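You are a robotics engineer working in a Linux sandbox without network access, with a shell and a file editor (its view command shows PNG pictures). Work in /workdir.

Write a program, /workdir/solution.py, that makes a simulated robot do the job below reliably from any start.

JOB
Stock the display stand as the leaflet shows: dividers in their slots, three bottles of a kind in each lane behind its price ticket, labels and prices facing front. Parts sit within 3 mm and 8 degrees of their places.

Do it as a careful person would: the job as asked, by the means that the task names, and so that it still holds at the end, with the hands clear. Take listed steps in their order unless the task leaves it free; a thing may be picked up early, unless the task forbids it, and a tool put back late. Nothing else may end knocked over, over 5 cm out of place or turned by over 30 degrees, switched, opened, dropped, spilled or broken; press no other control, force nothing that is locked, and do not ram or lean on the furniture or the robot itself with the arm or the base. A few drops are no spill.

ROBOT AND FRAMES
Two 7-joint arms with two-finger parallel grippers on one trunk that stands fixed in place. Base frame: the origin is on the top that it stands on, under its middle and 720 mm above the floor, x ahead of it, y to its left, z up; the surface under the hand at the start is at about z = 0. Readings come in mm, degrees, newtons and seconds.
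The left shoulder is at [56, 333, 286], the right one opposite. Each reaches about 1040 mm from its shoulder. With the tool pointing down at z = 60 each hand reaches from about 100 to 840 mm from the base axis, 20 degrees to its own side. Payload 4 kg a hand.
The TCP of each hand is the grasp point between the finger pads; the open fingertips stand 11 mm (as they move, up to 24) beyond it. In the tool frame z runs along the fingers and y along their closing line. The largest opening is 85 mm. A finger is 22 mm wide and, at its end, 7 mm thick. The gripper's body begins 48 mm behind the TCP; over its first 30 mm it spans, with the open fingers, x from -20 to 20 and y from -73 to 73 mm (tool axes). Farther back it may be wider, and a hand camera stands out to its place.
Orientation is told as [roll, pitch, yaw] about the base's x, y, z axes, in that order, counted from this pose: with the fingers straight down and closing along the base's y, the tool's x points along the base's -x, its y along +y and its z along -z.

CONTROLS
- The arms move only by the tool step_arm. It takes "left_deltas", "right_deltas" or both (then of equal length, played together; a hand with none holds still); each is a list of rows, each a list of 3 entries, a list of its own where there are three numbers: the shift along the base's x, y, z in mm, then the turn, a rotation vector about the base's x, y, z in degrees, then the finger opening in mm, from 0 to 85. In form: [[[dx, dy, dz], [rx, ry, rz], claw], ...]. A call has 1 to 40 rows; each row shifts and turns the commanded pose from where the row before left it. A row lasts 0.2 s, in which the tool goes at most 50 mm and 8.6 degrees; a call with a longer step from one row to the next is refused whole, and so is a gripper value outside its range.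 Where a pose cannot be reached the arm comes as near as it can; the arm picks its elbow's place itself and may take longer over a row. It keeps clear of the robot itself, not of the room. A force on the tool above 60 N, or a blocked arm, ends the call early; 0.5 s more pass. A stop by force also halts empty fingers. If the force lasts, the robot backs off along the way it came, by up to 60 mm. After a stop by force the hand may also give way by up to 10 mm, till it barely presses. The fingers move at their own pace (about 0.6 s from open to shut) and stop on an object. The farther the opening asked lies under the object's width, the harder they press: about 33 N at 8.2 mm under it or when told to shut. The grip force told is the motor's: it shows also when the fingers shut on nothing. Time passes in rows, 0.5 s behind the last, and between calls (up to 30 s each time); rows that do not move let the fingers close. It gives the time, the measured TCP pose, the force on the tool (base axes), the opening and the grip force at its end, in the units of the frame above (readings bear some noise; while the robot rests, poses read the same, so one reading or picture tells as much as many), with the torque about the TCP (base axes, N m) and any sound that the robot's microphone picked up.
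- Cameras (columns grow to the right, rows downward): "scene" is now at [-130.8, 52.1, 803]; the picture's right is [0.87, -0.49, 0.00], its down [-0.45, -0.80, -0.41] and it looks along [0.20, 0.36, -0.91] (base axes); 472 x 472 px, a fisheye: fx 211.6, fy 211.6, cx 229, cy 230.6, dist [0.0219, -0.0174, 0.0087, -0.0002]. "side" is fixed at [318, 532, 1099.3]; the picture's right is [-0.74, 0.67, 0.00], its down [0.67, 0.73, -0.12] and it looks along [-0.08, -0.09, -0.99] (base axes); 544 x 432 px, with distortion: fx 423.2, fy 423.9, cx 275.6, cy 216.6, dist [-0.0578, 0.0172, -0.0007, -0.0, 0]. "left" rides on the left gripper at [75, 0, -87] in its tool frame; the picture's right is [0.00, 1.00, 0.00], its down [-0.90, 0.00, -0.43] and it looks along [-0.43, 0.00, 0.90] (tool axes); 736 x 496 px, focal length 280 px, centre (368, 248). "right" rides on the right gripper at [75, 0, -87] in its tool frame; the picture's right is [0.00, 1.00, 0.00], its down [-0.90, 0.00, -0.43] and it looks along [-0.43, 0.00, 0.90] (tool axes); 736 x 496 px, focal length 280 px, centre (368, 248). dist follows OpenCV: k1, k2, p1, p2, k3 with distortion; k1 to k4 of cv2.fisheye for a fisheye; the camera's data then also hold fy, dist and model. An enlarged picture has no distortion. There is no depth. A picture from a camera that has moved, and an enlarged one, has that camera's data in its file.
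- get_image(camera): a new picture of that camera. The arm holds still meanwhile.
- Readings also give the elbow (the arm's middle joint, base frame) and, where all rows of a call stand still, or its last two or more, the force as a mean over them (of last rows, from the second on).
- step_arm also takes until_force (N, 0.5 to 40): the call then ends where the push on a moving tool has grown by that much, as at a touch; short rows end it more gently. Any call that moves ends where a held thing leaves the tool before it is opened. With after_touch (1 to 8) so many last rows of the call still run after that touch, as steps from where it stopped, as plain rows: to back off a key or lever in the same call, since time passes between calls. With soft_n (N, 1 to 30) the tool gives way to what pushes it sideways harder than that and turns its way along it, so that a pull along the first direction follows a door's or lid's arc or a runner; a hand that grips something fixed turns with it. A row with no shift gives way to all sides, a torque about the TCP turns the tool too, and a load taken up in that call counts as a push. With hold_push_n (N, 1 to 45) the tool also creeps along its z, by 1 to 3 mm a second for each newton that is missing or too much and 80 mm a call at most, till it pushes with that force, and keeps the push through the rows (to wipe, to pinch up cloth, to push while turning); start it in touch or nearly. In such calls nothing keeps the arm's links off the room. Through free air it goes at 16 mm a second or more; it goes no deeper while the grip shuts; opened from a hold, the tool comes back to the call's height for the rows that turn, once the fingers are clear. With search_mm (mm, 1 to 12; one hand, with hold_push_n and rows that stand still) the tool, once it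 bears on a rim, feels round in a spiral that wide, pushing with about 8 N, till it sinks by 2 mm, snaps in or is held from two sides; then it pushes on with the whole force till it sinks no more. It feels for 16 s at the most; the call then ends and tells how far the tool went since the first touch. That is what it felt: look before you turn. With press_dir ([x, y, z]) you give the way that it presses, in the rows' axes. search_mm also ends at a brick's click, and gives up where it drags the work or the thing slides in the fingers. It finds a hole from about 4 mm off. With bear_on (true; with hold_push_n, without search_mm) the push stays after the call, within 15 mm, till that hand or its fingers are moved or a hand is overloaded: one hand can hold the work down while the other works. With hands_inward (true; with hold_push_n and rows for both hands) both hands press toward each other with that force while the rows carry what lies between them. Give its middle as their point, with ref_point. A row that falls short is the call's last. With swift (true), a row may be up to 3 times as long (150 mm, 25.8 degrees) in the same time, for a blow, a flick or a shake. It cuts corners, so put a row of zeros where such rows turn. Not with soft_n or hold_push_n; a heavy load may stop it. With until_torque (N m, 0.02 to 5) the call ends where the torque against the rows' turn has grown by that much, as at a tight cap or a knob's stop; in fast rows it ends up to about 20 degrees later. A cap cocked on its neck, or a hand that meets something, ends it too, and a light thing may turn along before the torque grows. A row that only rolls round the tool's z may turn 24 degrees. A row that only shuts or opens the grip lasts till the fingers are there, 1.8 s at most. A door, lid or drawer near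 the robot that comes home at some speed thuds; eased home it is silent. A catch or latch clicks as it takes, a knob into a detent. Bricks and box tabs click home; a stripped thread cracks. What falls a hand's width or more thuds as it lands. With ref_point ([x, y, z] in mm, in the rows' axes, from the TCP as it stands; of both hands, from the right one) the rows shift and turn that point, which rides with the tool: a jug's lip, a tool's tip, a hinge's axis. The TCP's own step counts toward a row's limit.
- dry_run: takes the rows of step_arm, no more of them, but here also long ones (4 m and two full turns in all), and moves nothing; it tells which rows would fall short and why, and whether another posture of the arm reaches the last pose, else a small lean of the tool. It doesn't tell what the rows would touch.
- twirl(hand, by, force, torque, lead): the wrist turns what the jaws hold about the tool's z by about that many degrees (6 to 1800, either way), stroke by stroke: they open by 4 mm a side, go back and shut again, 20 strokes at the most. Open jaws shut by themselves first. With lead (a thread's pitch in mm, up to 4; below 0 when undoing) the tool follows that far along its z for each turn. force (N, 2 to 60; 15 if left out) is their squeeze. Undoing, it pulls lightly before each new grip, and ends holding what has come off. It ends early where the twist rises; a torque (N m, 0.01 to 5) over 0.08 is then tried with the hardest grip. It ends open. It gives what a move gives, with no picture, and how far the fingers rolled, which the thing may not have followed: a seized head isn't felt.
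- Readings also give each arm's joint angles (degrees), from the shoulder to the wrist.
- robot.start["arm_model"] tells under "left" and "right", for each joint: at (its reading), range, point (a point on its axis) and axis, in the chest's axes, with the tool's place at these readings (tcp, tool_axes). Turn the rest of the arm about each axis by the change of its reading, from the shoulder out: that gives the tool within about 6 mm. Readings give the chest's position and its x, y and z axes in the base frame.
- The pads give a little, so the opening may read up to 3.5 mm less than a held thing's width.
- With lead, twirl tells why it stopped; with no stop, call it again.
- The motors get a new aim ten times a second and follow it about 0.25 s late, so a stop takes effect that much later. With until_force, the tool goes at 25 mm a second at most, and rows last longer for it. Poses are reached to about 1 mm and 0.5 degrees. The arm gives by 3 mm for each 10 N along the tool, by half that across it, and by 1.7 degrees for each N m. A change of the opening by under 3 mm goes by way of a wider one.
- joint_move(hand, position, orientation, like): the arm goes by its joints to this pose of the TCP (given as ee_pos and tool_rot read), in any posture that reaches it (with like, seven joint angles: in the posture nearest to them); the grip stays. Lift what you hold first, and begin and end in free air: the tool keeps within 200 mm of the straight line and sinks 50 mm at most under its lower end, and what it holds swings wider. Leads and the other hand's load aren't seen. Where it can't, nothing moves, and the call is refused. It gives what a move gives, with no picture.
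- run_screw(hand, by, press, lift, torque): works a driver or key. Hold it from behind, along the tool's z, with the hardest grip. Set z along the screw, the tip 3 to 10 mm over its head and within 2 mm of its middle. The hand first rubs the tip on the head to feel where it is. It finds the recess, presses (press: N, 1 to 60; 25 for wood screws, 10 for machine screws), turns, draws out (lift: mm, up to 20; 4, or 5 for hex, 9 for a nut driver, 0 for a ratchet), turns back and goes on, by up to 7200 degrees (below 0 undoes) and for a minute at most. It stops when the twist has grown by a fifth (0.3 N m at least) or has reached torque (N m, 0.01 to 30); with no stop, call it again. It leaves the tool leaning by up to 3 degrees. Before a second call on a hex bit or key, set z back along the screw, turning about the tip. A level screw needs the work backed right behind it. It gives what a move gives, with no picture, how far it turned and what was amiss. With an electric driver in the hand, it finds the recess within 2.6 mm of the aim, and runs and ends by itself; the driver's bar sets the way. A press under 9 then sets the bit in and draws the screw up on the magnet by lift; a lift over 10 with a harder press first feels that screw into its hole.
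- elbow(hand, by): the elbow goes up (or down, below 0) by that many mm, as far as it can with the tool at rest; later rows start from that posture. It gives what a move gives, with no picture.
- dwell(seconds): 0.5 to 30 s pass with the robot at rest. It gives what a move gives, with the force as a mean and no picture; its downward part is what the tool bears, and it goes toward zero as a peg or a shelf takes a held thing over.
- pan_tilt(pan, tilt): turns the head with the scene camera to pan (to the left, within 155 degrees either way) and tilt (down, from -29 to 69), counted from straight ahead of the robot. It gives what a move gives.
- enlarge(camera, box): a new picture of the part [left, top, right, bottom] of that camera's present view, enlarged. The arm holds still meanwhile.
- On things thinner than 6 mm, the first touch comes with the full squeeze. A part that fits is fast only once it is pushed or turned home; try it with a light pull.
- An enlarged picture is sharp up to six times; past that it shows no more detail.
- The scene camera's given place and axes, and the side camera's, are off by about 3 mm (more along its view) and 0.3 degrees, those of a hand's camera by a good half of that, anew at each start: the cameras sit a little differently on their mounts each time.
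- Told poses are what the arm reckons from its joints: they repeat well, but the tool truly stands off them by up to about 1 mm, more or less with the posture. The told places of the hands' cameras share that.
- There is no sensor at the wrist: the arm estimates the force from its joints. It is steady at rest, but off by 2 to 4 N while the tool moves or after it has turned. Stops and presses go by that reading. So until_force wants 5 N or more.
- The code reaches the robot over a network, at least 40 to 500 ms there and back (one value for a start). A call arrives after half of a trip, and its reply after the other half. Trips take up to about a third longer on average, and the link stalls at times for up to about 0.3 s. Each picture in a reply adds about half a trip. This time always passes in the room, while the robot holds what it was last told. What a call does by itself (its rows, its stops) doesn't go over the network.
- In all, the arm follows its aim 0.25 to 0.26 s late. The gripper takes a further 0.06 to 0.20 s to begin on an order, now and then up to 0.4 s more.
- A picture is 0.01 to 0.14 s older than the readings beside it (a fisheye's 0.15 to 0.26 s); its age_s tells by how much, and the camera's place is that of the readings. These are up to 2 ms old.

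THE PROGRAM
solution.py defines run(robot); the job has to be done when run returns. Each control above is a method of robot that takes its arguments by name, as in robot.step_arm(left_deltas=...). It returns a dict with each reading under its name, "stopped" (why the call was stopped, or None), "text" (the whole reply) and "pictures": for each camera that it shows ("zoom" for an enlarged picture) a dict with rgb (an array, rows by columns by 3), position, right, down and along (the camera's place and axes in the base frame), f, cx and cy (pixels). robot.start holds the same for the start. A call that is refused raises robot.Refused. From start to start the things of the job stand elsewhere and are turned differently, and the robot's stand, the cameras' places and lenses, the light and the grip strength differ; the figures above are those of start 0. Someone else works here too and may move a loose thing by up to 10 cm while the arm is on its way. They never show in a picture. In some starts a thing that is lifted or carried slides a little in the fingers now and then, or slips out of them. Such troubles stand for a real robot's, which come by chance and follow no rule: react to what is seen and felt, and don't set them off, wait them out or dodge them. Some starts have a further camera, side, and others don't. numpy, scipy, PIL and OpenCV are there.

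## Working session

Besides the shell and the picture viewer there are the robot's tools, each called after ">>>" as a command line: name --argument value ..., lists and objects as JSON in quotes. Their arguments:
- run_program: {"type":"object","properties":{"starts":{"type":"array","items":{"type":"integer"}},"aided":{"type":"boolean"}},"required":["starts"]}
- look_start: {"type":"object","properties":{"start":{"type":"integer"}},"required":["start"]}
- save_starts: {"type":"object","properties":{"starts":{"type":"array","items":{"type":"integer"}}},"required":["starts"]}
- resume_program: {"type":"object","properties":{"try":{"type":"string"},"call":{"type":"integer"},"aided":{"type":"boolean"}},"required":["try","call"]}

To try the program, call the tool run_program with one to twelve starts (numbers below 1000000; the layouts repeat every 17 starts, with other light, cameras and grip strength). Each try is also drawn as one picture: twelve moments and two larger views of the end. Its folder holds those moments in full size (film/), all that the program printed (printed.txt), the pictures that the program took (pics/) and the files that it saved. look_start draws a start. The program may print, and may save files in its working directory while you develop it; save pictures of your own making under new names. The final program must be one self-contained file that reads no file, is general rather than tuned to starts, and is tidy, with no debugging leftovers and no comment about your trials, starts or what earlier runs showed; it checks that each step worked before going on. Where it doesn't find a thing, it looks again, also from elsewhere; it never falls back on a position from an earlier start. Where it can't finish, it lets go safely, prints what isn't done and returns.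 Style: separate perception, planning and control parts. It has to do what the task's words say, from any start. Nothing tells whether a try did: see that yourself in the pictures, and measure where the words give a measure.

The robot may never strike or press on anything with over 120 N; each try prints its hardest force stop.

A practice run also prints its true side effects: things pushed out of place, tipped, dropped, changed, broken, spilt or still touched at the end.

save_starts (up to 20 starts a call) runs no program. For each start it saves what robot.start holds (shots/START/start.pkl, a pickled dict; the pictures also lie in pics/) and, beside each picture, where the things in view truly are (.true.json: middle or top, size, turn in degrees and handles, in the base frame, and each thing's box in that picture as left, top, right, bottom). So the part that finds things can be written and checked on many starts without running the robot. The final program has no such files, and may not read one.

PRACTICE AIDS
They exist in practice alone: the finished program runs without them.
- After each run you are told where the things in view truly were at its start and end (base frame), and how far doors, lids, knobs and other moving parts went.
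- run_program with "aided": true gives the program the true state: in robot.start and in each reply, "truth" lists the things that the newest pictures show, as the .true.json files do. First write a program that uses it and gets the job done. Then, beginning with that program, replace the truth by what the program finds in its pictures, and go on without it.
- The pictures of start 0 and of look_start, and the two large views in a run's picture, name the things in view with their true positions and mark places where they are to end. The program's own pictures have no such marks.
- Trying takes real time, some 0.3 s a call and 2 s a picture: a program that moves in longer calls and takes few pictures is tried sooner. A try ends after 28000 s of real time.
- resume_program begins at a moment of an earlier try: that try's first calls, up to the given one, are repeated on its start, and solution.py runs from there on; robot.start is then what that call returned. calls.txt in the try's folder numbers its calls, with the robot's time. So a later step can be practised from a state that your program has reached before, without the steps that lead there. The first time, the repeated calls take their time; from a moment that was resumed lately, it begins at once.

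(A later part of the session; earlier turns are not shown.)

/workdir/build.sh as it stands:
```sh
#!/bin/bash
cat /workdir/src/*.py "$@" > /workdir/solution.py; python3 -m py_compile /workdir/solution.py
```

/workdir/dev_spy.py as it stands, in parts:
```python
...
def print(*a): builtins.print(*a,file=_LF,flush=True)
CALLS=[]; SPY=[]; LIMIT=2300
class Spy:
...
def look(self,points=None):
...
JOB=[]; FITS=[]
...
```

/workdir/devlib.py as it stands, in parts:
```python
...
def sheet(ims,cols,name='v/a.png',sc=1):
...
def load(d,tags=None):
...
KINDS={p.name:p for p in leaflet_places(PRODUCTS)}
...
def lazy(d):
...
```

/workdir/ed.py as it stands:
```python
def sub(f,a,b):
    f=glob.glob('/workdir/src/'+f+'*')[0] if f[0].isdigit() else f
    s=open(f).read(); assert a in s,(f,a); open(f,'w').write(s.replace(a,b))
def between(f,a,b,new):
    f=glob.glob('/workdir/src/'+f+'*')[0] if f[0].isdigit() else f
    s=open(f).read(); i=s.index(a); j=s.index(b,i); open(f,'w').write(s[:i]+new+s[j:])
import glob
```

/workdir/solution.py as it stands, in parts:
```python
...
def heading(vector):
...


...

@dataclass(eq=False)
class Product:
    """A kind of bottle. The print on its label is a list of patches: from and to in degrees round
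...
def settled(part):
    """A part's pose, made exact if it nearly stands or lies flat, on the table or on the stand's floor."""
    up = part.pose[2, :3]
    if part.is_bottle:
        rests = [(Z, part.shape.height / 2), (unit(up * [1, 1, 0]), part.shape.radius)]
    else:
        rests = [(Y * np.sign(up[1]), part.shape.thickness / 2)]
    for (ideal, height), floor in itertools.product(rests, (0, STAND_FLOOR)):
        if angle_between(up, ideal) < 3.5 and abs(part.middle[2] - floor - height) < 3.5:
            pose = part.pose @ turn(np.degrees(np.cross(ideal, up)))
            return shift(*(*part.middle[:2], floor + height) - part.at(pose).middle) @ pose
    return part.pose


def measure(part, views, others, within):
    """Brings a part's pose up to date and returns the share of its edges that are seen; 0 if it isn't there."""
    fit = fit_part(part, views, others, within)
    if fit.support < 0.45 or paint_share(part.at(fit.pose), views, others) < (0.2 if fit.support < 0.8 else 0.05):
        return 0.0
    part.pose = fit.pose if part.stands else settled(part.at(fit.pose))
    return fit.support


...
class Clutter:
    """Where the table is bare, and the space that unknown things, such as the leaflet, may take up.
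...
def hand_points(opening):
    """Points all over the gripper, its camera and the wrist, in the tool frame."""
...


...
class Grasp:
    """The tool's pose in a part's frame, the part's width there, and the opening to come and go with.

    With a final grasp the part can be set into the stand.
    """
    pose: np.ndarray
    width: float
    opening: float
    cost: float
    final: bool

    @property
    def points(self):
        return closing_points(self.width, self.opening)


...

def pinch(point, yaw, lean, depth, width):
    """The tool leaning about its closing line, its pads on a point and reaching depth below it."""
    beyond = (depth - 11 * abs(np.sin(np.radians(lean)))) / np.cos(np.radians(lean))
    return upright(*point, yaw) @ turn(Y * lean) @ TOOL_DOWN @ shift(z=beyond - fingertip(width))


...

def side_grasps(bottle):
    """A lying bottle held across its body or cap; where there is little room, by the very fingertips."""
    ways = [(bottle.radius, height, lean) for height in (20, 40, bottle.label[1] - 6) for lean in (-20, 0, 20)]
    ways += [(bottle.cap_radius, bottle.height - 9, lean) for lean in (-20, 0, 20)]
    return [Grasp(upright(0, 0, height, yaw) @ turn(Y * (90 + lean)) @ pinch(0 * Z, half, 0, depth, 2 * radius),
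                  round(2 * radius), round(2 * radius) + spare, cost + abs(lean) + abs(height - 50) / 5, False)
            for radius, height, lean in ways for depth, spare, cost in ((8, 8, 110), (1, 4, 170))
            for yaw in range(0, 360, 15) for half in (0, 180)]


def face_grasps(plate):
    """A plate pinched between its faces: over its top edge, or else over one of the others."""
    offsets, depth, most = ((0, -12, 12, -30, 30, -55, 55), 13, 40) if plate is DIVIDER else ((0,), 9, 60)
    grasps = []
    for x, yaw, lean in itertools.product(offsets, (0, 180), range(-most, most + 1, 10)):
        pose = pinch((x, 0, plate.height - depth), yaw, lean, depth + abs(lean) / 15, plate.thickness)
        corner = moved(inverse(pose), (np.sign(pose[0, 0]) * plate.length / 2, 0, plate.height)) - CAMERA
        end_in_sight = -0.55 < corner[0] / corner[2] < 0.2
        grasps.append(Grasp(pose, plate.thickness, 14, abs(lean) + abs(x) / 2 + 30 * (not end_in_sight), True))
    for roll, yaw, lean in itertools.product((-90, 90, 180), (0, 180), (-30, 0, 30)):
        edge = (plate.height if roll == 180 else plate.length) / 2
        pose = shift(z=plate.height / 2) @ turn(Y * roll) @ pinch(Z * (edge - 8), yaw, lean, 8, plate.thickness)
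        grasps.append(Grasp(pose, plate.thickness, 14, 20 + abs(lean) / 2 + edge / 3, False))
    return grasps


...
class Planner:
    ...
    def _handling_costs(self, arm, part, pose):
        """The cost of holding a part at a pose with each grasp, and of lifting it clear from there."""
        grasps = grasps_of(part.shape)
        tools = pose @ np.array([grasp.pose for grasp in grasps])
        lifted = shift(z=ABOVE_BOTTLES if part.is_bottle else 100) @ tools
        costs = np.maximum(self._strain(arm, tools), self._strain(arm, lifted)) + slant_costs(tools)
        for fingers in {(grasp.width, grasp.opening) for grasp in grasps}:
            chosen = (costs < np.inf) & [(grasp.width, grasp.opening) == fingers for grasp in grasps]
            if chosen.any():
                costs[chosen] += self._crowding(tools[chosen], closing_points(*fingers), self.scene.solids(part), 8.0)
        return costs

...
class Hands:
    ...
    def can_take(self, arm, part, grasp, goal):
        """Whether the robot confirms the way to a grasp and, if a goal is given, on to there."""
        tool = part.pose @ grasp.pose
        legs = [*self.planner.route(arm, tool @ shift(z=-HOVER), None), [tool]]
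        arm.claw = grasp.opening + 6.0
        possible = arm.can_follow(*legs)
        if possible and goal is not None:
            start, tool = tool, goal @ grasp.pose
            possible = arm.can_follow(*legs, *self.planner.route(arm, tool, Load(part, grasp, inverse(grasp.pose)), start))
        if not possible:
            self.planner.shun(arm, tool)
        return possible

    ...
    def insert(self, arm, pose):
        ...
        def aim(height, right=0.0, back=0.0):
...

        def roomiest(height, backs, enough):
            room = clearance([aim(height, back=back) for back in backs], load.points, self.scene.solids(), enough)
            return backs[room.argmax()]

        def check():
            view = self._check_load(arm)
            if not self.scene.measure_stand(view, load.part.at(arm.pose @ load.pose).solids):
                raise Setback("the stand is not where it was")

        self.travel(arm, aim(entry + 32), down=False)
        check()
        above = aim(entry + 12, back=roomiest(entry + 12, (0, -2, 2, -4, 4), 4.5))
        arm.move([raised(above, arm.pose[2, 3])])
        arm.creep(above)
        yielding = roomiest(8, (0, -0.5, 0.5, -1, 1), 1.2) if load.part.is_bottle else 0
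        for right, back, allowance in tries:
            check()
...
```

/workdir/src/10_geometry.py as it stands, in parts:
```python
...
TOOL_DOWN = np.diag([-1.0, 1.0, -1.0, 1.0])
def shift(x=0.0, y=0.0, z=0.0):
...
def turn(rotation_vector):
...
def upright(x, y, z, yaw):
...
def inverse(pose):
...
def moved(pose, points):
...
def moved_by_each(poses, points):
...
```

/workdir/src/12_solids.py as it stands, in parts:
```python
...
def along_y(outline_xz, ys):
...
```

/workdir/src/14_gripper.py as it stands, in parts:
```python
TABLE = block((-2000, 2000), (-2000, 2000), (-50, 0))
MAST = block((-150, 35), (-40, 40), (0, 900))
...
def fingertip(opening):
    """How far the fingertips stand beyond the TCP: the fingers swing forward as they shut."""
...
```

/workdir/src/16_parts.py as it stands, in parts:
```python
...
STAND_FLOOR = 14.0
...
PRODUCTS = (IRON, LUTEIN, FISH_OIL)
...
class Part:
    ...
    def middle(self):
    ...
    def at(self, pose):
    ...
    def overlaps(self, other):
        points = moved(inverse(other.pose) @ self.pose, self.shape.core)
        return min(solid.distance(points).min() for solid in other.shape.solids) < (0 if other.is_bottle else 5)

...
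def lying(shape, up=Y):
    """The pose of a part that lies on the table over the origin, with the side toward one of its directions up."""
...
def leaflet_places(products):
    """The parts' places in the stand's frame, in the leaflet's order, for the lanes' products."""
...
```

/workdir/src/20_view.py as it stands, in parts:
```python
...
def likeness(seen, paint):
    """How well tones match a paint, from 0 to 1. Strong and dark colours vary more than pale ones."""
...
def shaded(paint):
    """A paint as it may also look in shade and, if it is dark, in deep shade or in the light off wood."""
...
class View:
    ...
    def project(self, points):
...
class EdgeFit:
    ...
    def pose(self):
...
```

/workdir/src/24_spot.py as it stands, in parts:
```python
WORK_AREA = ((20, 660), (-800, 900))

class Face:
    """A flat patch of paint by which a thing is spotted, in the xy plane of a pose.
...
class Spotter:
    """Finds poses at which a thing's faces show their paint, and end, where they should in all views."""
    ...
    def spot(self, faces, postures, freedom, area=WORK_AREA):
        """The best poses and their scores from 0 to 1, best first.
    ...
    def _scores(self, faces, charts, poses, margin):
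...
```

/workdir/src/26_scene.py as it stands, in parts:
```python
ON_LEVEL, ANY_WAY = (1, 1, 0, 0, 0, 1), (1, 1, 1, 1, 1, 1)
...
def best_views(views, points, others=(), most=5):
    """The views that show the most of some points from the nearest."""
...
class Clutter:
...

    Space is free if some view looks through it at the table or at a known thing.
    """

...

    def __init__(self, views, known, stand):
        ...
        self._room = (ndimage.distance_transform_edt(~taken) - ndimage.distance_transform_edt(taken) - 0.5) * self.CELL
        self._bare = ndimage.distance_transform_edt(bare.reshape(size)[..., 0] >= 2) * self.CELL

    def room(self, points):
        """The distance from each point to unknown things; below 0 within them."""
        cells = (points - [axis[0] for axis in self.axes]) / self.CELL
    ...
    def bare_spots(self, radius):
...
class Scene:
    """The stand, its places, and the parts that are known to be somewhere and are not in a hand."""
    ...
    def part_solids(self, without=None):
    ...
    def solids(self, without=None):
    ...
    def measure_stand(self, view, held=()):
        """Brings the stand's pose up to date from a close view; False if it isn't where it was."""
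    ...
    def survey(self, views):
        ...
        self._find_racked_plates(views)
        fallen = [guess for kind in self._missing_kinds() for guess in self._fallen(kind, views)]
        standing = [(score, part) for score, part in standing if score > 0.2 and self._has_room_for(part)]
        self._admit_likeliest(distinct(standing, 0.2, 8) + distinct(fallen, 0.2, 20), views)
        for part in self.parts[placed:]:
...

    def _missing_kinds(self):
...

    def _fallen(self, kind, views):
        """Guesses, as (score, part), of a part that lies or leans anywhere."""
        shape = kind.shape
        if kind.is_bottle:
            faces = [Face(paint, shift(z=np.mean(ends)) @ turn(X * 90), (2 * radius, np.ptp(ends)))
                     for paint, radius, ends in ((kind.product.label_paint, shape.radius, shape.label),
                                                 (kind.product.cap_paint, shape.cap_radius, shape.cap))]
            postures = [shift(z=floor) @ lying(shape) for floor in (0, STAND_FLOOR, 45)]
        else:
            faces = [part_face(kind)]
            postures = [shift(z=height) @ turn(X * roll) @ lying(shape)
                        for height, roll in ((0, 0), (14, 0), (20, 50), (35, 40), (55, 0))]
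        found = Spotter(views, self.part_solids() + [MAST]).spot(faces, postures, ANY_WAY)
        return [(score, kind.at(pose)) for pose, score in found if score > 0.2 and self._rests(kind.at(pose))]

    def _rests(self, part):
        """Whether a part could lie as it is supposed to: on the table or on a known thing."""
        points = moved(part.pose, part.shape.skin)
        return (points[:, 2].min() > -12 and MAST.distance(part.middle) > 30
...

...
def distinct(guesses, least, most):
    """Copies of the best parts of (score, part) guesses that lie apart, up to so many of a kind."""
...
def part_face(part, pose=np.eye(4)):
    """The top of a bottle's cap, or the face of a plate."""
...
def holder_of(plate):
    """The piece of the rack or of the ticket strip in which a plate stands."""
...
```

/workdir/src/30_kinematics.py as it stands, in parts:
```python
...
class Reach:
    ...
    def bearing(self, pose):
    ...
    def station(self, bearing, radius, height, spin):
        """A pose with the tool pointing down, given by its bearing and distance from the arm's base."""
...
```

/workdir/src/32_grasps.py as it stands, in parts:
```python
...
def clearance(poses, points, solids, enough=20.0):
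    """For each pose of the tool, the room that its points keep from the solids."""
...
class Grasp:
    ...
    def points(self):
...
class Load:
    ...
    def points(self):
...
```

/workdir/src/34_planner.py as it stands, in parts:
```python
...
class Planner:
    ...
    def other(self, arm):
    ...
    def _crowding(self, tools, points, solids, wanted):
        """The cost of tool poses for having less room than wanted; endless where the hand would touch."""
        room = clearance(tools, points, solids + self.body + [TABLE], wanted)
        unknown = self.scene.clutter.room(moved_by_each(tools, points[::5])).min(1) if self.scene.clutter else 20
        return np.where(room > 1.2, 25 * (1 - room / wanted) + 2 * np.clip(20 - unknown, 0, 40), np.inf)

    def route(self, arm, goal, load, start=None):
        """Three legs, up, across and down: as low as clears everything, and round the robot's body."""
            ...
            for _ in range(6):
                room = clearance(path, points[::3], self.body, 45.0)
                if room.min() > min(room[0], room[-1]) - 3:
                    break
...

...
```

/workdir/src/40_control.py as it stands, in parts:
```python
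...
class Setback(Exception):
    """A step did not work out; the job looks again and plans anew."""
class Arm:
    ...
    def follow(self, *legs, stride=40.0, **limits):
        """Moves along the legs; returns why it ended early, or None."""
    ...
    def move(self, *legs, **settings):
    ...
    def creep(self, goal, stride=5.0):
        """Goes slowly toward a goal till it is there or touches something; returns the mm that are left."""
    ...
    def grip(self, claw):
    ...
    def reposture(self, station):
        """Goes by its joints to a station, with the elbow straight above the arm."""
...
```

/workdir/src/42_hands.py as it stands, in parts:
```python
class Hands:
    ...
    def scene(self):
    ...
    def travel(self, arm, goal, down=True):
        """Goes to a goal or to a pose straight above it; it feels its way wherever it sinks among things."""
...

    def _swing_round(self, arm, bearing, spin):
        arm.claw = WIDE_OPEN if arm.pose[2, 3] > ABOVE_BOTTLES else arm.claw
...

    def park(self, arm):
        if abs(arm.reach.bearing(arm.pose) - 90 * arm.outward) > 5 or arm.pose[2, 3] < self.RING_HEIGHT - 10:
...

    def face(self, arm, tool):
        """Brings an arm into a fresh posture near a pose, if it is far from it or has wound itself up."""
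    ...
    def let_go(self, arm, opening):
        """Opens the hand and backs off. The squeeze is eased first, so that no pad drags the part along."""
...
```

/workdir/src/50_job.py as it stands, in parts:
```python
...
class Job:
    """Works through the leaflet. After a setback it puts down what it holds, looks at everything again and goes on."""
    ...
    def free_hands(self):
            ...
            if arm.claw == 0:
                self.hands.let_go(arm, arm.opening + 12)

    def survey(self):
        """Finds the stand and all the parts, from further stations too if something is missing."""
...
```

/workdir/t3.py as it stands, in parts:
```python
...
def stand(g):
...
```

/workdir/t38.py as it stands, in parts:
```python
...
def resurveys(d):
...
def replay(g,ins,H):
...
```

View /workdir/v/a.png

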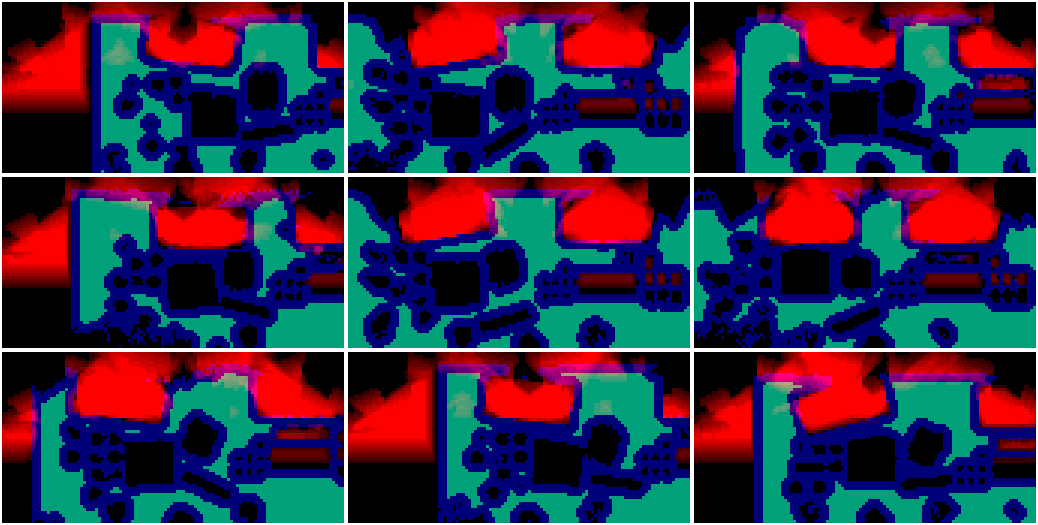

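```bash
cd /workdir && cat > e6.py <<'E'
exec(open('ed.py').read())
sub('24','WORK_AREA = ((20, 660), (-800, 900))','''# Ranges of x and y: where the things are laid out, and where one that has rolled away is still sought.
WORK_AREA = ((20, 660), (-800, 900))
REACHED_AREA = ((-80, 800), (-1000, 1000))''')
between('26','    def _fallen','    def _rests','''    def _fallen(self, kind, views):
        """Supposed parts of a kind that lie on the table, lie in the stand, or lean anywhere."""
        shape, flat, spotter = kind.shape, lying(kind.shape), Spotter(views, self.part_solids() + [MAST])
        if kind.is_bottle:
            faces = [Face(shaded(paint), shift(z=np.mean(ends)) @ turn(X * 90), (2 * radius, np.ptp(ends)))
                     for paint, radius, ends in ((kind.product.label_paint, shape.radius, shape.label),
                                                 (kind.product.cap_paint, shape.cap_radius, shape.cap))]
            leans = ((0, 0), (14, 0), (45, 0), (35, -40))
        else:
            faces, leans = [part_face(kind)], ((14, 0), (20, 50), (35, 40), (55, 0))
        round_stand = np.add.outer(self.stand[:2, 3], (-150, 150))
        searches = (([flat], ON_LEVEL, REACHED_AREA, 8), ([shift(z=STAND_FLOOR) @ flat], ON_LEVEL, round_stand, 4),
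                    ([shift(z=height) @ turn(X * roll) @ flat for height, roll in leans], ANY_WAY, WORK_AREA, 10))
        return [part for postures, freedoms, area, most in searches
                for part in distinct([(score, kind.at(pose)) for pose, score in spotter.spot(faces, postures, freedoms, area)
                                      if score > 0.12 and self._rests(kind.at(pose))], 0.12, most)]

''')
sub('26','distinct(standing, 0.2, 8) + distinct(fallen, 0.2, 20)','distinct(standing, 0.2, 8) + fallen')
sub('26','fallen = [guess for kind in self._missing_kinds() for guess in','fallen = [part for kind in self._missing_kinds() for part in')
sub('26','''[..., 0] >= 2) * self.CELL
''','''[..., 0] >= 2) * self.CELL
        edge = self.bare_spots(20)[:, 0].max(initial=WORK_AREA[0][1]) + self.CELL
        self.wall = along_y([(edge, 0), (2000, 0), (2000, 900), (edge - 70, 900), (edge - 70, 150)], (-2000, 2000))
''')
sub('26','''at the table or at a known thing.
''','''at the table or at a known thing. A wall is supposed at
    the table's far edge, with room for what may stand out from it.
''')
sub('34','''        room = clearance(tools, points, solids + self.body + [TABLE], wanted)
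        unknown = self.scene.clutter.room(moved_by_each(tools, points[::5])).min(1) if self.scene.clutter else 20
''','''        clutter = self.scene.clutter
        room = clearance(tools, points, solids + self.body + [TABLE] + ([clutter.wall] if clutter else []), wanted)
        unknown = clutter.room(moved_by_each(tools, points[::5])).min(1) if clutter else 20
''')
sub('34','''points[::3], self.body, 45.0)
                if room.min() > min(room[0], room[-1]) - 3:''','''points[::3], self.body, 45.0)
                if room.min() > min(room[0], room[-1]) - 0.5:''')
between('42','    def _swing_round','    def park','''    def rise(self, arm):
        """Brings an empty hand up from among the things; where the robot's body is in its way, it goes forward first."""
        for detour in ((0, 0, 0), (50, 0, 15), (0, 0, 80), (80, 0, 0)):
            if arm.pose[2, 3] > self.RING_HEIGHT - 70:
                break
            start = shift(*detour) @ arm.pose
            above = arm.reach.station(arm.reach.bearing(start), self.RING_RADIUS, self.RING_HEIGHT, np.clip(arm.last_joint, -150, 150))
            arm.follow([start], *self.planner.route(arm, above, None, start)[:2])
        if arm.pose[2, 3] < 250:
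            raise Setback(f"the {arm.side} arm cannot rise")

    def _swing_round(self, arm, bearing, spin):
        self.rise(arm)
        arm.reposture(arm.reach.station(bearing, self.RING_RADIUS, self.RING_HEIGHT, spin))

''')
sub('50','''                self.hands.let_go(arm, arm.opening + 12)
''','''                self.hands.let_go(arm, arm.opening + 12)
            self.hands.rise(arm)
''')
E
python3 e6.py; N=7 python3 t39.py 014_14 0 'iron b' > o1.txt & python3 t38.py 014_14:1 014_11:1:2; wait; cat o1.txt
```

```text
014_14 1 n 371 59s missing ['iron bottle'] TRUE [('sealed iron ', [266.0, 27.0, 40.0], 90)]
014_11 1 n 346 43s missing [] TRUE [('sealed lutei', [188.0, 609.0, 26.0], 90), ('sealed iron ', [87.0, 932.0, 26.0], 90), ('sealed iron ', [167.0, 525.0, 26.0], 90)]
     lutein bottle [186. 609.  26.] [-1.9 -0.2 -0.5] 90/90
     iron bottle [165. 526.  26.] [-1.9  0.8  0. ] 90/90
     iron bottle [ 85. 932.  26.] [-1.6  0.5  0. ] 90/90
014_11 2 n 431 43s missing [] TRUE [('sealed lutei', [188.0, 609.0, 26.0], 90), ('sealed lutei', [398.0, 560.0, 26.0], 90), ('sealed iron ', [87.0, 932.0, 26.0], 90), ('sealed iron ', [167.0, 525.0, 26.0], 90)]
     lutein bottle [397. 561.  26.] [-1.4  0.7 -0.5] 90/90
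     lutein bottle [186. 609.  26.] [-1.7 -0.1 -0.5] 90/90
     iron bottle [165. 526.  26.] [-1.9  0.7  0. ] 90/90
     iron bottle [ 93. 925.  36.] [ 6.4 -6.8 10. ] 82/90
4
iron bottle [319. 313.  57.] -> [319. 313.  57.] tilt 0 cred 0.54 sup 0.95 paint 0.60 label 0.54
iron bottle [263.  25.  26.] -> [267.  27.  40.] tilt 90 cred 0.50 sup 0.88 paint 0.71 label 0.50
iron bottle [136. 186.  56.] -> [136. 187.  57.] tilt 0 cred 0.48 sup 0.89 paint 0.55 label 0.53
iron bottle [260.  26.  55.] -> [267.  27.  40.] tilt 90 cred 0.48 sup 0.90 paint 0.78 label 0.46
```

```bash
cd /workdir && cat > t44.py <<'E'
import sys; sys.argv[0]='x'; exec(open('t38.py').read())
out,H=resurveys('runs/014_start14'); V,sc=replay(*out[1],H)
kind=KINDS['iron bottle']; shape=kind.shape
faces = [Face(shaded(paint), shift(z=np.mean(ends)) @ turn(X * 90), (2 * radius, np.ptp(ends))) for paint, radius, ends in ((kind.product.label_paint, shape.radius, shape.label),(kind.product.cap_paint, shape.cap_radius, shape.cap))]
pose=upright(266,27,14,-84)@lying(shape); print(pose[:3,2])
sp=Spotter(V,sc.part_solids()+[MAST])
charts = [[np.dstack([(1 + likeness(seen, face.paint)) * free, seen]) for seen, free in zip(sp.tones, sp.open)] for face in faces]
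for m in(3,6,8): print([sp._scores([f],[c],pose[None],m) for f,c in zip(faces,charts)])
print([(kind.at(p).middle.round(),round(s,2)) for p,s in sp.spot(faces,[shift(z=14)@lying(shape)],ON_LEVEL,np.add.outer(sc.stand[:2, 3], (-150, 150)))[:5]])
ims=[]
for v in best_views(V,moved(pose,shape.core),sc.solids(),4):
    i=V.index(v); c=v.project(kind.at(pose).middle); s=100*v.focal/np.linalg.norm(v.eye-pose[:3,3])
    for im in(v.rgb[...,::-1]*1.5,np.dstack([charts[1][i][...,0]*127,charts[1][i][...,0]*127,charts[0][i][...,0]*127])):
        ims.append(cv2.resize(cv2.getRectSubPix(im.clip(0,255).astype(np.uint8),(int(2*s),int(2*s)),tuple(map(float,c))),(200,200)))
sheet(ims,4)
E
python3 t44.py
```

```text
[-0.99 -0.1   0.  ]
[array([0.15]), array([0.05])]
[array([0.15]), array([0.1])]
[array([0.23]), array([0.1])]
[(array([264.,  24.,  40.]), np.float64(0.22)), (array([254.,  33.,  40.]), np.float64(0.2)), (array([284.,  29.,  40.]), np.float64(0.19)), (array([251.,  27.,  40.]), np.float64(0.19)), (array([300.,  31.,  40.]), np.float64(0.19))]
```

View /workdir/v/a.png

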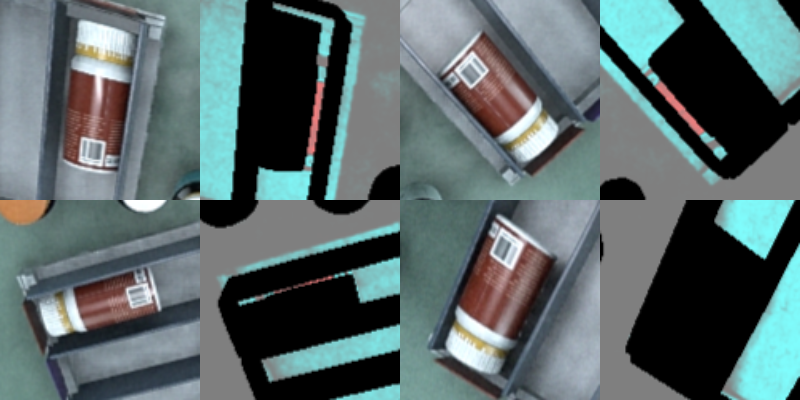

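```bash
cd /workdir && sed -i "s/^kind=KINDS/sc.parts=[p for p in sc.parts if p.stands]; kind=KINDS/; s/^print(\[(kind.at(p).middle.round(),round(s,2))/print([(kind.at(p).middle.round(),p[:2,2].round(1),round(s,2))/" t44.py && python3 t44.py & cd /workdir; N=12 python3 t39.py 014_14 1 'iron b' > o1.txt; wait; cat o1.txt
```

```text
[-0.99 -0.1   0.  ]
[array([0.38]), array([0.29])]
[array([0.38]), array([0.34])]
[array([0.36]), array([0.31])]
[(array([256.,  27.,  40.]), array([-1. , -0.1]), np.float64(0.34)), (array([257.,  26.,  40.]), array([-1. , -0.1]), np.float64(0.32)), (array([255.,  26.,  40.]), array([-1. , -0.1]), np.float64(0.32)), (array([255.,  24.,  40.]), array([-1. , -0.2]), np.float64(0.31)), (array([254.,  31.,  40.]), array([0.9, 0.5]), np.float64(0.29))]
4
iron bottle [257.  26.  40.] -> [266.  27.  40.] tilt 90 cred 0.53 sup 0.84 paint 0.78 label 0.51
iron bottle [319. 313.  57.] -> [319. 313.  57.] tilt 0 cred 0.50 sup 0.88 paint 0.63 label 0.52
iron bottle [136. 187.  56.] -> [136. 187.  57.] tilt 0 cred 0.45 sup 0.88 paint 0.53 label 0.49
iron bottle [ 310. -663.   57.] -> [ 310. -663.   57.] tilt 0 cred 0.00 sup 0.44 paint 0.53 label 0.01
```

```bash
cd /workdir && python3 - <<'E'
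exec(open('ed.py').read())
sub('16','(0 if other.is_bottle else 5)','(0 if self.is_bottle or other.is_bottle else 5)')
E
cat > mkresume.py <<'E'
# python3 mkresume.py 014_start14 call  -> dev_state.py: scene and calibration as known at the first picture after that call
exec(open('devlib.py').read()); import base64
d='runs/'+sys.argv[1]; n=int(sys.argv[2]); L=lazy(d); l=next(l for l in L if l['n']>n); first=next(l for l in L if l['parts'])
st=dict(stand=l['stand'].tolist(),parts=[(a,b.tolist()) for a,b in l['parts']],first=[(a,b.tolist()) for a,b in first['parts'] if 'bottle' not in a],
  cal={s:[(x['mount'].tolist(),np.array(x['white']).tolist()) for x in L if x['side']==s][-1] for s in('left','right')})
open('dev_state.py','w').write('''

STATE=%r
_init=Job.__init__
def init(s,robot):
    _init(s,robot); K={p.name:p for p in leaflet_places(PRODUCTS)}; sc=s.planner.scene=Scene(np.array(STATE['stand']),PRODUCTS)
    sc.parts=[K[a].at(np.array(b)) for a,b in STATE['parts']]; sc.holders=[x for a,b in STATE['first'] for x in holder_of(K[a].at(np.array(b)))]
    for p in sc.parts: p.clarity=2
    for a in s.arms: a.calibration.mount,a.calibration.white=map(np.array,STATE['cal'][a.side]); s.calibrated.add(a)
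    s.hands.active=min(s.arms,key=lambda a:abs(a.pose[1,3]))
Job.__init__=init
'''%st)
E
python3 mkresume.py 014_start14 362; sed -n '358,366p' runs/014_start14/calls.txt | cut -c1-150
```

```text
358 685.4 s step_arm
359 685.6 s enlarge
360 686.0 s dry_run
361 691.6 s step_arm
362 691.8 s enlarge
363 707.4 s dry_run
364 707.8 s dry_run
365 709.7 s step_arm
366 709.9 s enlarge
```

```bash
cd /workdir && cat > dev_x.py <<'E'


def run(robot):
    np.set_printoptions(suppress=True,precision=1,linewidth=200)
    J=Job(Spy(robot)); JOB.append(J); H=J.hands; sc=J.scene; arm=J.arms[1]
    sc.parts=[p for p in sc.parts if p.stands]
    def T(tag):
        arm.look(); t=min([t for t in SPY[0].truth if 'iron b' in t['name']],key=lambda t:np.linalg.norm(t['centre']-arm.pose[:3,3])); r=CALLS[-2][2]
        print(tag,'tip',moved(inverse(sc.stand)@arm.pose,Z*fingertip(arm.opening)),'w',arm.opening,'F',r['right_contact_force'],r['right_finger_force'],'bottle',moved(inverse(sc.stand),t['centre']),t['tilt']); return moved(inverse(sc.stand),t['centre'])
    def tool(y,z,w): return sc.stand@upright(-68,y,z+fingertip(w),90)@TOOL_DOWN
    arm.claw=46.; H.travel(arm,tool(-30,130,46)); sc.measure_stand(arm.look()); b=T('start')
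    for name,dy,w,squeeze in (('body',10,47,0),('body light',10,47,4),('cap',-46,44,0)):
        print('##',name); arm.claw=float(w); y=b[1]+dy
        arm.move([tool(y,100,w)]); arm.move([tool(y,70,w)])
        for k in range(3):
            arm.grip(w); arm.creep(tool(y,46,w),stride=2); T('down')
            arm.grip(arm.opening-squeeze-3 if squeeze else 0); T('shut')
        arm.follow([shift(z=12)@arm.pose],stride=4); T('up')
        for k in range(2): SPY[0].dwell(seconds=8); T('wait')
        arm.follow([shift(z=-9)@arm.pose],stride=3,until_force=7); arm.grip(w+1); arm.move([tool(y,100,w)]); b=T('end')
E
./build.sh dev_spy.py dev_state.py dev_x.py
```

```text
(no output)
```

>>> resume_program --try "014_start14" --call 362 --aided true

```text
start 14: the program crashed; ended at 698 s after 6 calls; force stops 0; side effects: none; picture: runs/015_start14/film.png
truly, at the start (base frame, mm): display stand middle [298.0, -44.0, 37.0], turned -84.0 degrees; lane divider middle [375.0, -230.0, 30.0], turned -89.0 degrees; lane divider middle [375.0, -266.0, 30.0], turned -89.0 degrees; lane divider middle [376.0, -302.0, 30.0], turned -89.0 degrees; lane divider middle [376.0, -338.0, 30.0], turned -89.0 degrees; price ticket middle [174.0, -397.0, 29.0], turned -105.0 degrees; price ticket middle [219.0, -227.0, 29.0], turned -105.0 degrees; price ticket middle [196.0, -312.0, 29.0], turned -105.0 degrees; sealed lutein bottle middle [225.0, 149.0, 51.0], turned -47.0 degrees; sealed iron bottle middle [135.0, 188.0, 57.0], turned -134.0 degrees; sealed fish oil bottle middle [205.0, 310.0, 47.0], turned -91.0 degrees; sealed fish oil bottle middle [323.0, 140.0, 47.0], turned -125.0 degrees; sealed lutein bottle middle [322.0, 224.0, 51.0], turned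 -13.0 degrees; sealed iron bottle middle [319.0, 313.0, 57.0], turned -85.0 degrees; sealed iron bottle middle [431.0, 131.0, 57.0], turned -9.0 degrees; sealed fish oil bottle middle [411.0, 231.0, 47.0], turned -165.0 degrees
truly, at the end (base frame, mm): display stand middle [298.0, -44.0, 37.0], turned -84.0 degrees; lane divider middle [299.0, -9.0, 36.0], turned 96.0 degrees; lane divider middle [291.0, 58.0, 36.0], turned 96.0 degrees; lane divider middle [306.0, -77.0, 36.0], turned 96.0 degrees; lane divider middle [314.0, -145.0, 36.0], turned 96.0 degrees; price ticket middle [195.0, 13.0, 35.0], turned -84.0 degrees; price ticket middle [203.0, -55.0, 35.0], turned -84.0 degrees; price ticket middle [210.0, -121.0, 35.0], turned -84.0 degrees; sealed lutein bottle middle [225.0, 149.0, 51.0], turned -47.0 degrees; sealed iron bottle middle [135.0, 188.0, 57.0], turned -134.0 degrees; sealed fish oil bottle middle [205.0, 310.0, 47.0], turned -91.0 degrees; sealed fish oil bottle middle [323.0, 140.0, 47.0], turned -125.0 degrees; sealed lutein bottle middle [322.0, 224.0, 51.0], turned -13.0 degrees; sealed iron bottle middle [319.0, 313.0, 57.0], turned -85.0 degrees; sealed iron bottle middle [266.0, 27.0, 40.0], turned -84.0 degrees; sealed fish oil bottle middle [411.0, 231.0, 47.0], turned -165.0 degrees
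Traceback (most recent call last):
  File "solution.py", line 2365, in run
    arm.claw=46.; H.travel(arm,tool(-30,130,46)); sc.measure_stand(arm.look()); b=T('start')
                                                                                  ~^^^^^^^^^
  File "solution.py", line 2363, in T
    print(tag,'tip',moved(inverse(sc.stand)@arm.pose,Z*fingertip(arm.opening)),'w',arm.opening,'F',r['right_contact_force'],r['right_finger_force'],'bottle',moved(inverse(sc.stand),t['centre']),t['tilt']); return moved(inverse(sc.stand),t['centre'])
                                                                                                   ~^^^^^^^^^^^^^^^^^^^^^^^
KeyError: 'right_contact_force'
```

```bash
cd /workdir; grep -v '^   !' $(ls -d runs/* | tail -1)/log.txt | cut -c1-150
```

```text
   stand [ 0.3 -0.3  0.  -0.  -0.  -0. ] sup 0.90 n676
```

```bash
cd /workdir && sed -i "s/r=CALLS\[-2\]\[2\]/r=[c[2] for c in CALLS if 'right_finger_force' in c[2]][-1]/" dev_x.py && ./build.sh dev_spy.py dev_state.py dev_x.py
```

```text
(no output)
```

>>> resume_program --try "014_start14" --call 362 --aided true

```text
start 14: the program ran to its end; ended at 828 s after 90 calls; force stops 0; side effects: none; picture: runs/016_start14/film.png
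truly, at the start (base frame, mm): display stand middle [298.0, -44.0, 37.0], turned -84.0 degrees; lane divider middle [375.0, -230.0, 30.0], turned -89.0 degrees; lane divider middle [375.0, -266.0, 30.0], turned -89.0 degrees; lane divider middle [376.0, -302.0, 30.0], turned -89.0 degrees; lane divider middle [376.0, -338.0, 30.0], turned -89.0 degrees; price ticket middle [174.0, -397.0, 29.0], turned -105.0 degrees; price ticket middle [219.0, -227.0, 29.0], turned -105.0 degrees; price ticket middle [196.0, -312.0, 29.0], turned -105.0 degrees; sealed lutein bottle middle [225.0, 149.0, 51.0], turned -47.0 degrees; sealed iron bottle middle [135.0, 188.0, 57.0], turned -134.0 degrees; sealed fish oil bottle middle [205.0, 310.0, 47.0], turned -91.0 degrees; sealed fish oil bottle middle [323.0, 140.0, 47.0], turned -125.0 degrees; sealed lutein bottle middle [322.0, 224.0, 51.0], turned -13.0 degrees; sealed iron bottle middle [319.0, 313.0, 57.0], turned -85.0 degrees; sealed iron bottle middle [431.0, 131.0, 57.0], turned -9.0 degrees; sealed fish oil bottle middle [411.0, 231.0, 47.0], turned -165.0 degrees
truly, at the end (base frame, mm): display stand middle [298.0, -44.0, 37.0], turned -84.0 degrees; lane divider middle [299.0, -10.0, 36.0], turned 96.0 degrees; lane divider middle [291.0, 58.0, 36.0], turned 96.0 degrees; lane divider middle [306.0, -77.0, 36.0], turned 96.0 degrees; lane divider middle [314.0, -145.0, 36.0], turned 96.0 degrees; price ticket middle [195.0, 13.0, 35.0], turned -84.0 degrees; price ticket middle [203.0, -55.0, 35.0], turned -84.0 degrees; price ticket middle [211.0, -121.0, 35.0], turned -84.0 degrees; sealed lutein bottle middle [225.0, 149.0, 51.0], turned -47.0 degrees; sealed iron bottle middle [135.0, 188.0, 57.0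], turned -134.0 degrees; sealed fish oil bottle middle [205.0, 310.0, 47.0], turned -91.0 degrees; sealed fish oil bottle middle [323.0, 140.0, 47.0], turned -125.0 degrees; sealed lutein bottle middle [322.0, 224.0, 51.0], turned -13.0 degrees; sealed iron bottle middle [319.0, 313.0, 57.0], turned -85.0 degrees; sealed iron bottle middle [269.0, 20.0, 40.0], turned -84.0 degrees; sealed fish oil bottle middle [411.0, 231.0, 47.0], turned -165.0 degrees
```

```bash
cd /workdir; grep -v '^   !' $(ls -d runs/* | tail -1)/log.txt | cut -c1-150
```

```text
   stand [ 0.1 -0.2  0.2 -0.  -0.  -0. ] sup 0.94 n637
start tip [-68.3 -30.  130.1] w 46.0 F [-0.2, 0.1, 0.9] 0.1 bottle [-74.8 -24.1  39.8] 90
## body
down tip [-69.2 -14.7  51.9] w 47.2 F [-0.3, -0.1, 0.9] 0.3 bottle [-70.8 -24.6  39.8] 90
shut tip [-68.7 -14.3  52. ] w 43.2 F [-0.2, -0.7, 2.0] 37.4 bottle [-68.8 -24.8  39.8] 90
down tip [-68.8 -14.3  52. ] w 47.6 F [0.2, 0.1, 0.8] 0.1 bottle [-68.8 -24.8  39.8] 90
shut tip [-68.6 -14.2  51.8] w 43.2 F [0.2, -0.4, 2.5] 37.6 bottle [-68.8 -24.8  39.8] 90
down tip [-68.9 -14.5  52. ] w 47.6 F [-0.2, 0.0, 0.2] 0.5 bottle [-68.8 -24.8  39.8] 90
shut tip [-69.1 -14.5  51.9] w 43.6 F [0.0, -0.9, 3.0] 37.4 bottle [-68.8 -24.8  39.8] 90
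up tip [-68.6 -14.7  63.2] w 43.6 F [1.2, -0.9, -1.7] 37.2 bottle [-68.8 -24.8  50.8] 90
wait tip [-68.6 -14.7  63.2] w 43.6 F [1.4, -0.7, -1.5] 37.4 bottle [-68.8 -24.8  50.8] 90
wait tip [-68.6 -14.7  63.2] w 43.6 F [1.3, -0.7, -1.2] 36.8 bottle [-68.8 -24.8  50.8] 90
end tip [-68.3 -14.5  99.6] w 48.4 F [-0.3, -0.8, -0.4] 0.0 bottle [-68.8 -24.8  39.8] 90
## body light
down tip [-68.6 -15.1  52.2] w 47.6 F [0.3, 0.3, 0.5] 0.2 bottle [-68.8 -24.8  39.8] 90
shut tip [-68.1 -14.5  52.2] w 43.2 F [-1.2, 0.4, 1.3] 8.8 bottle [-67.7 -23.9  39.8] 90
down tip [-68.1 -14.8  51.9] w 46.8 F [-0.5, -0.3, 0.6] 0.1 bottle [-67.7 -23.9  39.8] 90
shut tip [-67.7 -14.5  52.1] w 43.2 F [-0.6, -0.3, 2.4] 14.8 bottle [-67.7 -23.9  39.8] 90
down tip [-68.4 -14.6  51.9] w 46.8 F [0.1, 0.8, 1.5] 0.1 bottle [-67.7 -23.9  39.8] 90
shut tip [-68.1 -14.7  51.7] w 43.6 F [0.3, 0.5, 2.4] 14.9 bottle [-67.7 -23.9  39.8] 90
up tip [-67.7 -15.2  63.5] w 43.6 F [1.3, -0.2, -1.9] 15.2 bottle [-67.7 -23.9  51.8] 90
wait tip [-67.7 -15.2  63.5] w 43.6 F [1.3, 0.3, -1.9] 14.8 bottle [-67.7 -23.9  50.8] 90
wait tip [-67.7 -15.2  63.5] w 43.6 F [1.0, 0.3, -1.9] 14.6 bottle [-67.7 -23.9  50.8] 90
end tip [-68.2 -14.6 100.4] w 48.0 F [0.0, 1.2, -0.1] 0.1 bottle [-67.6 -22.9  39.8] 90
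## cap
down tip [-68.2 -68.4  51.8] w 43.9 F [0.4, 1.1, 0.0] 0.1 bottle [-67.6 -22.9  39.8] 90
shut tip [-68.1 -68.3  51.5] w 37.6 F [0.5, 0.9, 1.6] 37.4 bottle [-67.5 -21.9  39.8] 90
down tip [-68.4 -68.4  51.8] w 44.5 F [1.1, 0.0, 1.4] 0.1 bottle [-67.5 -21.9  39.8] 90
shut tip [-68.2 -68.9  51.6] w 37.6 F [0.6, 0.1, 1.7] 37.3 bottle [-67.5 -21.9  39.8] 90
down tip [-68.4 -68.9  52. ] w 44.5 F [-0.4, -0.3, 0.7] 0.0 bottle [-68.5 -21.8  39.8] 90
shut tip [-69.  -68.5  51.6] w 37.6 F [-0.2, -0.7, 2.6] 38.2 bottle [-68.5 -21.8  39.8] 90
up tip [-68.7 -68.7  63. ] w 37.6 F [-0.7, -1.1, -1.7] 38.1 bottle [-68.5 -21.8  50.8] 90
wait tip [-68.7 -68.7  63. ] w 37.6 F [-0.8, -1.6, -1.5] 37.3 bottle [-68.5 -21.8  50.8] 90
wait tip [-68.7 -68.7  63. ] w 37.6 F [-0.7, -1.0, -1.2] 38.0 bottle [-68.6 -22.8  49.8] 89
end tip [-68.1 -68.6 100.2] w 45.2 F [1.0, -0.5, -1.9] 0.1 bottle [-67.5 -21.9  39.8] 90
```

```bash
cd /workdir
cat > e7.py <<'E'
exec(open('ed.py').read())
between('32','    With a final grasp','def pinch','''    With a final grasp the part can be set into the stand. Over the length "wedge" the fingertips
    may brush what stands beside the part.
    """
    pose: np.ndarray
    width: float
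    opening: float
    cost: float
    final: bool = False
    wedge: float = 0.0

    @property
    def fingers(self):
        return self.width, self.opening, self.wedge

    @property
    def points(self):
        return closing_points(*self.fingers)


@functools.lru_cache(None)
def closing_points(width, opening, wedge):
    """The open hand and the shut fingers, whose very tips may touch what a part lies on."""
    shut = hand_points(width)
    return np.vstack([hand_points(opening), shut[shut[:, 2] > -20] - 3 * Z]) - wedge * Z


''')
between('32','def side_grasps','def face_grasps','''def side_grasps(bottle):
    """A lying bottle held across its body or cap: fully, by the fingertips, or, in a lane, by its upper side."""
    rings = [(bottle.radius, height) for height in (20, 40, bottle.label[1] - 6)] + [(bottle.cap_radius, bottle.height - 9)]
    grasps = []
    for (radius, height), yaw, half in itertools.product(rings, range(0, 360, 15), (0, 180)):
        width, chord = round(2 * radius), round(2 * np.sqrt(radius**2 - 12**2))
        ways = [(lean, depth, width, width + spare, cost + abs(lean), 0)
                for depth, spare, cost in ((8, 8, 110), (1, 4, 170)) for lean in (-20, 0, 20)]
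        for lean, depth, width, opening, cost, wedge in ways + [(0, -12, chord - 2, min(chord + 4, 47.5), 250, 9)]:
            pose = upright(0, 0, height, yaw) @ turn(Y * (90 + lean)) @ pinch(0 * Z, half, 0, depth, width)
            grasps.append(Grasp(pose, width, opening, cost + abs(height - 50) / 5, wedge=wedge))
    return grasps


''')
sub('34','''for fingers in {(grasp.width, grasp.opening) for grasp in grasps}:
            chosen = (costs < np.inf) & [(grasp.width, grasp.opening) == fingers''','''for fingers in {grasp.fingers for grasp in grasps}:
            chosen = (costs < np.inf) & [grasp.fingers == fingers''')
sub('32','@dataclass(eq=False)\nclass Grasp','''def roomiest(poses, points, solids, enough=20.0):
    """The index of the first of some tool poses that has enough room, or else of the one with the most."""
    return clearance(poses, points, solids, enough).argmax()


@dataclass(eq=False)
class Grasp''')
sub('42','''        tool = part.pose @ grasp.pose
        arm.move([tool @ shift(z=-30)])
''','''        tool = part.pose @ grasp.pose
        if grasp.wedge:
            tools = [tool @ upright(0, aside, 0, yaw) for aside in sorted(range(-8, 9), key=abs) for yaw in (0, -4, 4)]
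            tool = tools[roomiest(tools, hand_points(grasp.opening), others, 3.0)]
        arm.move([tool @ shift(z=-30)])
''')
between('42','        def roomiest','        def check','''        def freest(height, backs, enough):
            return backs[roomiest([aim(height, back=back) for back in backs], load.points, self.scene.solids(), enough)]

''')
sub('42','back=roomiest(','back=freest('); sub('42','yielding = roomiest(','yielding = freest(')
between('26','    up = part.pose[2, :3]\n','def measure(','''    shape, up = part.shape, part.pose[2, :3]
    if part.is_bottle and part.tilt < 3.5:
        posture = turn(Z * heading(part.pose[:3, 0]))
    elif abs(part.tilt - 90) < 3.5 and (part.is_bottle or abs(up[0]) < 0.04):
        posture = turn(Z * (heading(part.pose[:3, 2]) + 90)) @ lying(shape, Y if part.is_bottle else up)
    else:
        return part.pose
    poses = [shift(*part.middle[:2], floor) @ posture for floor in (0, STAND_FLOOR)]
    return next((pose for pose in poses if abs(part.at(pose).middle[2] - part.middle[2]) < 3.5), part.pose)


''')
E
python3 e7.py; ./build.sh dev_spy.py dev_state.py; python3 t33.py 5; cat >> solution.py <<'E'
Job.STAGE_ENDS=(4,7,8); Job.MOST_SETBACKS=2
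E
```

```text
Traceback (most recent call last):
  File "/workdir/t33.py", line 17, in <module>
    c=pl.choose([b],place,arms[0])
  File "/workdir/src/34_planner.py", line 135, in choose
    taking = {arm: self._handling_costs(arm, part, part.pose) + [grasp.cost + 15 * (arm is not active) for grasp in grasps]
                   ~~~~~~~~~~~~~~~~~~~~^^^^^^^^^^^^^^^^^^^^^^
  File "/workdir/src/34_planner.py", line 105, in _handling_costs
    costs[chosen] += self._crowding(tools[chosen], closing_points(*fingers), self.scene.solids(part), 8.0)
                     ~~~~~~~~~~~~~~^^^^^^^^^^^^^^^^^^^^^^^^^^^^^^^^^^^^^^^^^^^^^^^^^^^^^^^^^^^^^^^^^^^^^^^
  File "/workdir/src/34_planner.py", line 47, in _crowding
    room = clearance(tools, points, solids + self.body + [TABLE] + ([clutter.wall] if clutter else []), wanted)
                                                                     ^^^^^^^^^^^^
AttributeError: 'C' object has no attribute 'wall'
```

>>> resume_program --try "014_start14" --call 362 --aided true

```text
start 14: the program ran to its end; ended at 1163 s after 164 calls; force stops 0; side effects: none; picture: runs/017_start14/film.png
truly, at the start (base frame, mm): display stand middle [298.0, -44.0, 37.0], turned -84.0 degrees; lane divider middle [375.0, -230.0, 30.0], turned -89.0 degrees; lane divider middle [375.0, -266.0, 30.0], turned -89.0 degrees; lane divider middle [376.0, -302.0, 30.0], turned -89.0 degrees; lane divider middle [376.0, -338.0, 30.0], turned -89.0 degrees; price ticket middle [174.0, -397.0, 29.0], turned -105.0 degrees; price ticket middle [219.0, -227.0, 29.0], turned -105.0 degrees; price ticket middle [196.0, -312.0, 29.0], turned -105.0 degrees; sealed lutein bottle middle [225.0, 149.0, 51.0], turned -47.0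 degrees; sealed iron bottle middle [135.0, 188.0, 57.0], turned -134.0 degrees; sealed fish oil bottle middle [205.0, 310.0, 47.0], turned -91.0 degrees; sealed fish oil bottle middle [323.0, 140.0, 47.0], turned -125.0 degrees; sealed lutein bottle middle [322.0, 224.0, 51.0], turned -13.0 degrees; sealed iron bottle middle [319.0, 313.0, 57.0], turned -85.0 degrees; sealed iron bottle middle [431.0, 131.0, 57.0], turned -9.0 degrees; sealed fish oil bottle middle [411.0, 231.0, 47.0], turned -165.0 degrees
truly, at the end (base frame, mm): display stand middle [298.0, -44.0, 37.0], turned -84.0 degrees; lane divider middle [299.0, -10.0, 36.0], turned 96.0 degrees; lane divider middle [291.0, 58.0, 36.0], turned 96.0 degrees; lane divider middle [306.0, -77.0, 36.0], turned 96.0 degrees; lane divider middle [314.0, -145.0, 36.0], turned 96.0 degrees; price ticket middle [195.0, 13.0, 35.0], turned -84.0 degrees; price ticket middle [203.0, -55.0, 35.0], turned -84.0 degrees; price ticket middle [210.0, -121.0, 35.0], turned -84.0 degrees; sealed lutein bottle middle [225.0, 149.0, 51.0], turned -47.0 degrees; sealed iron bottle middle [135.0, 188.0, 57.0], turned -134.0 degrees; sealed fish oil bottle middle [205.0, 310.0, 47.0], turned -91.0 degrees; sealed fish oil bottle middle [323.0, 140.0, 47.0], turned -125.0 degrees; sealed lutein bottle middle [322.0, 224.0, 51.0], turned -13.0 degrees; sealed iron bottle middle [319.0, 313.0, 57.0], turned -85.0 degrees; sealed iron bottle middle [268.0, 15.0, 40.0], turned -84.0 degrees; sealed fish oil bottle middle [411.0, 231.0, 47.0], turned -165.0 degrees
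```

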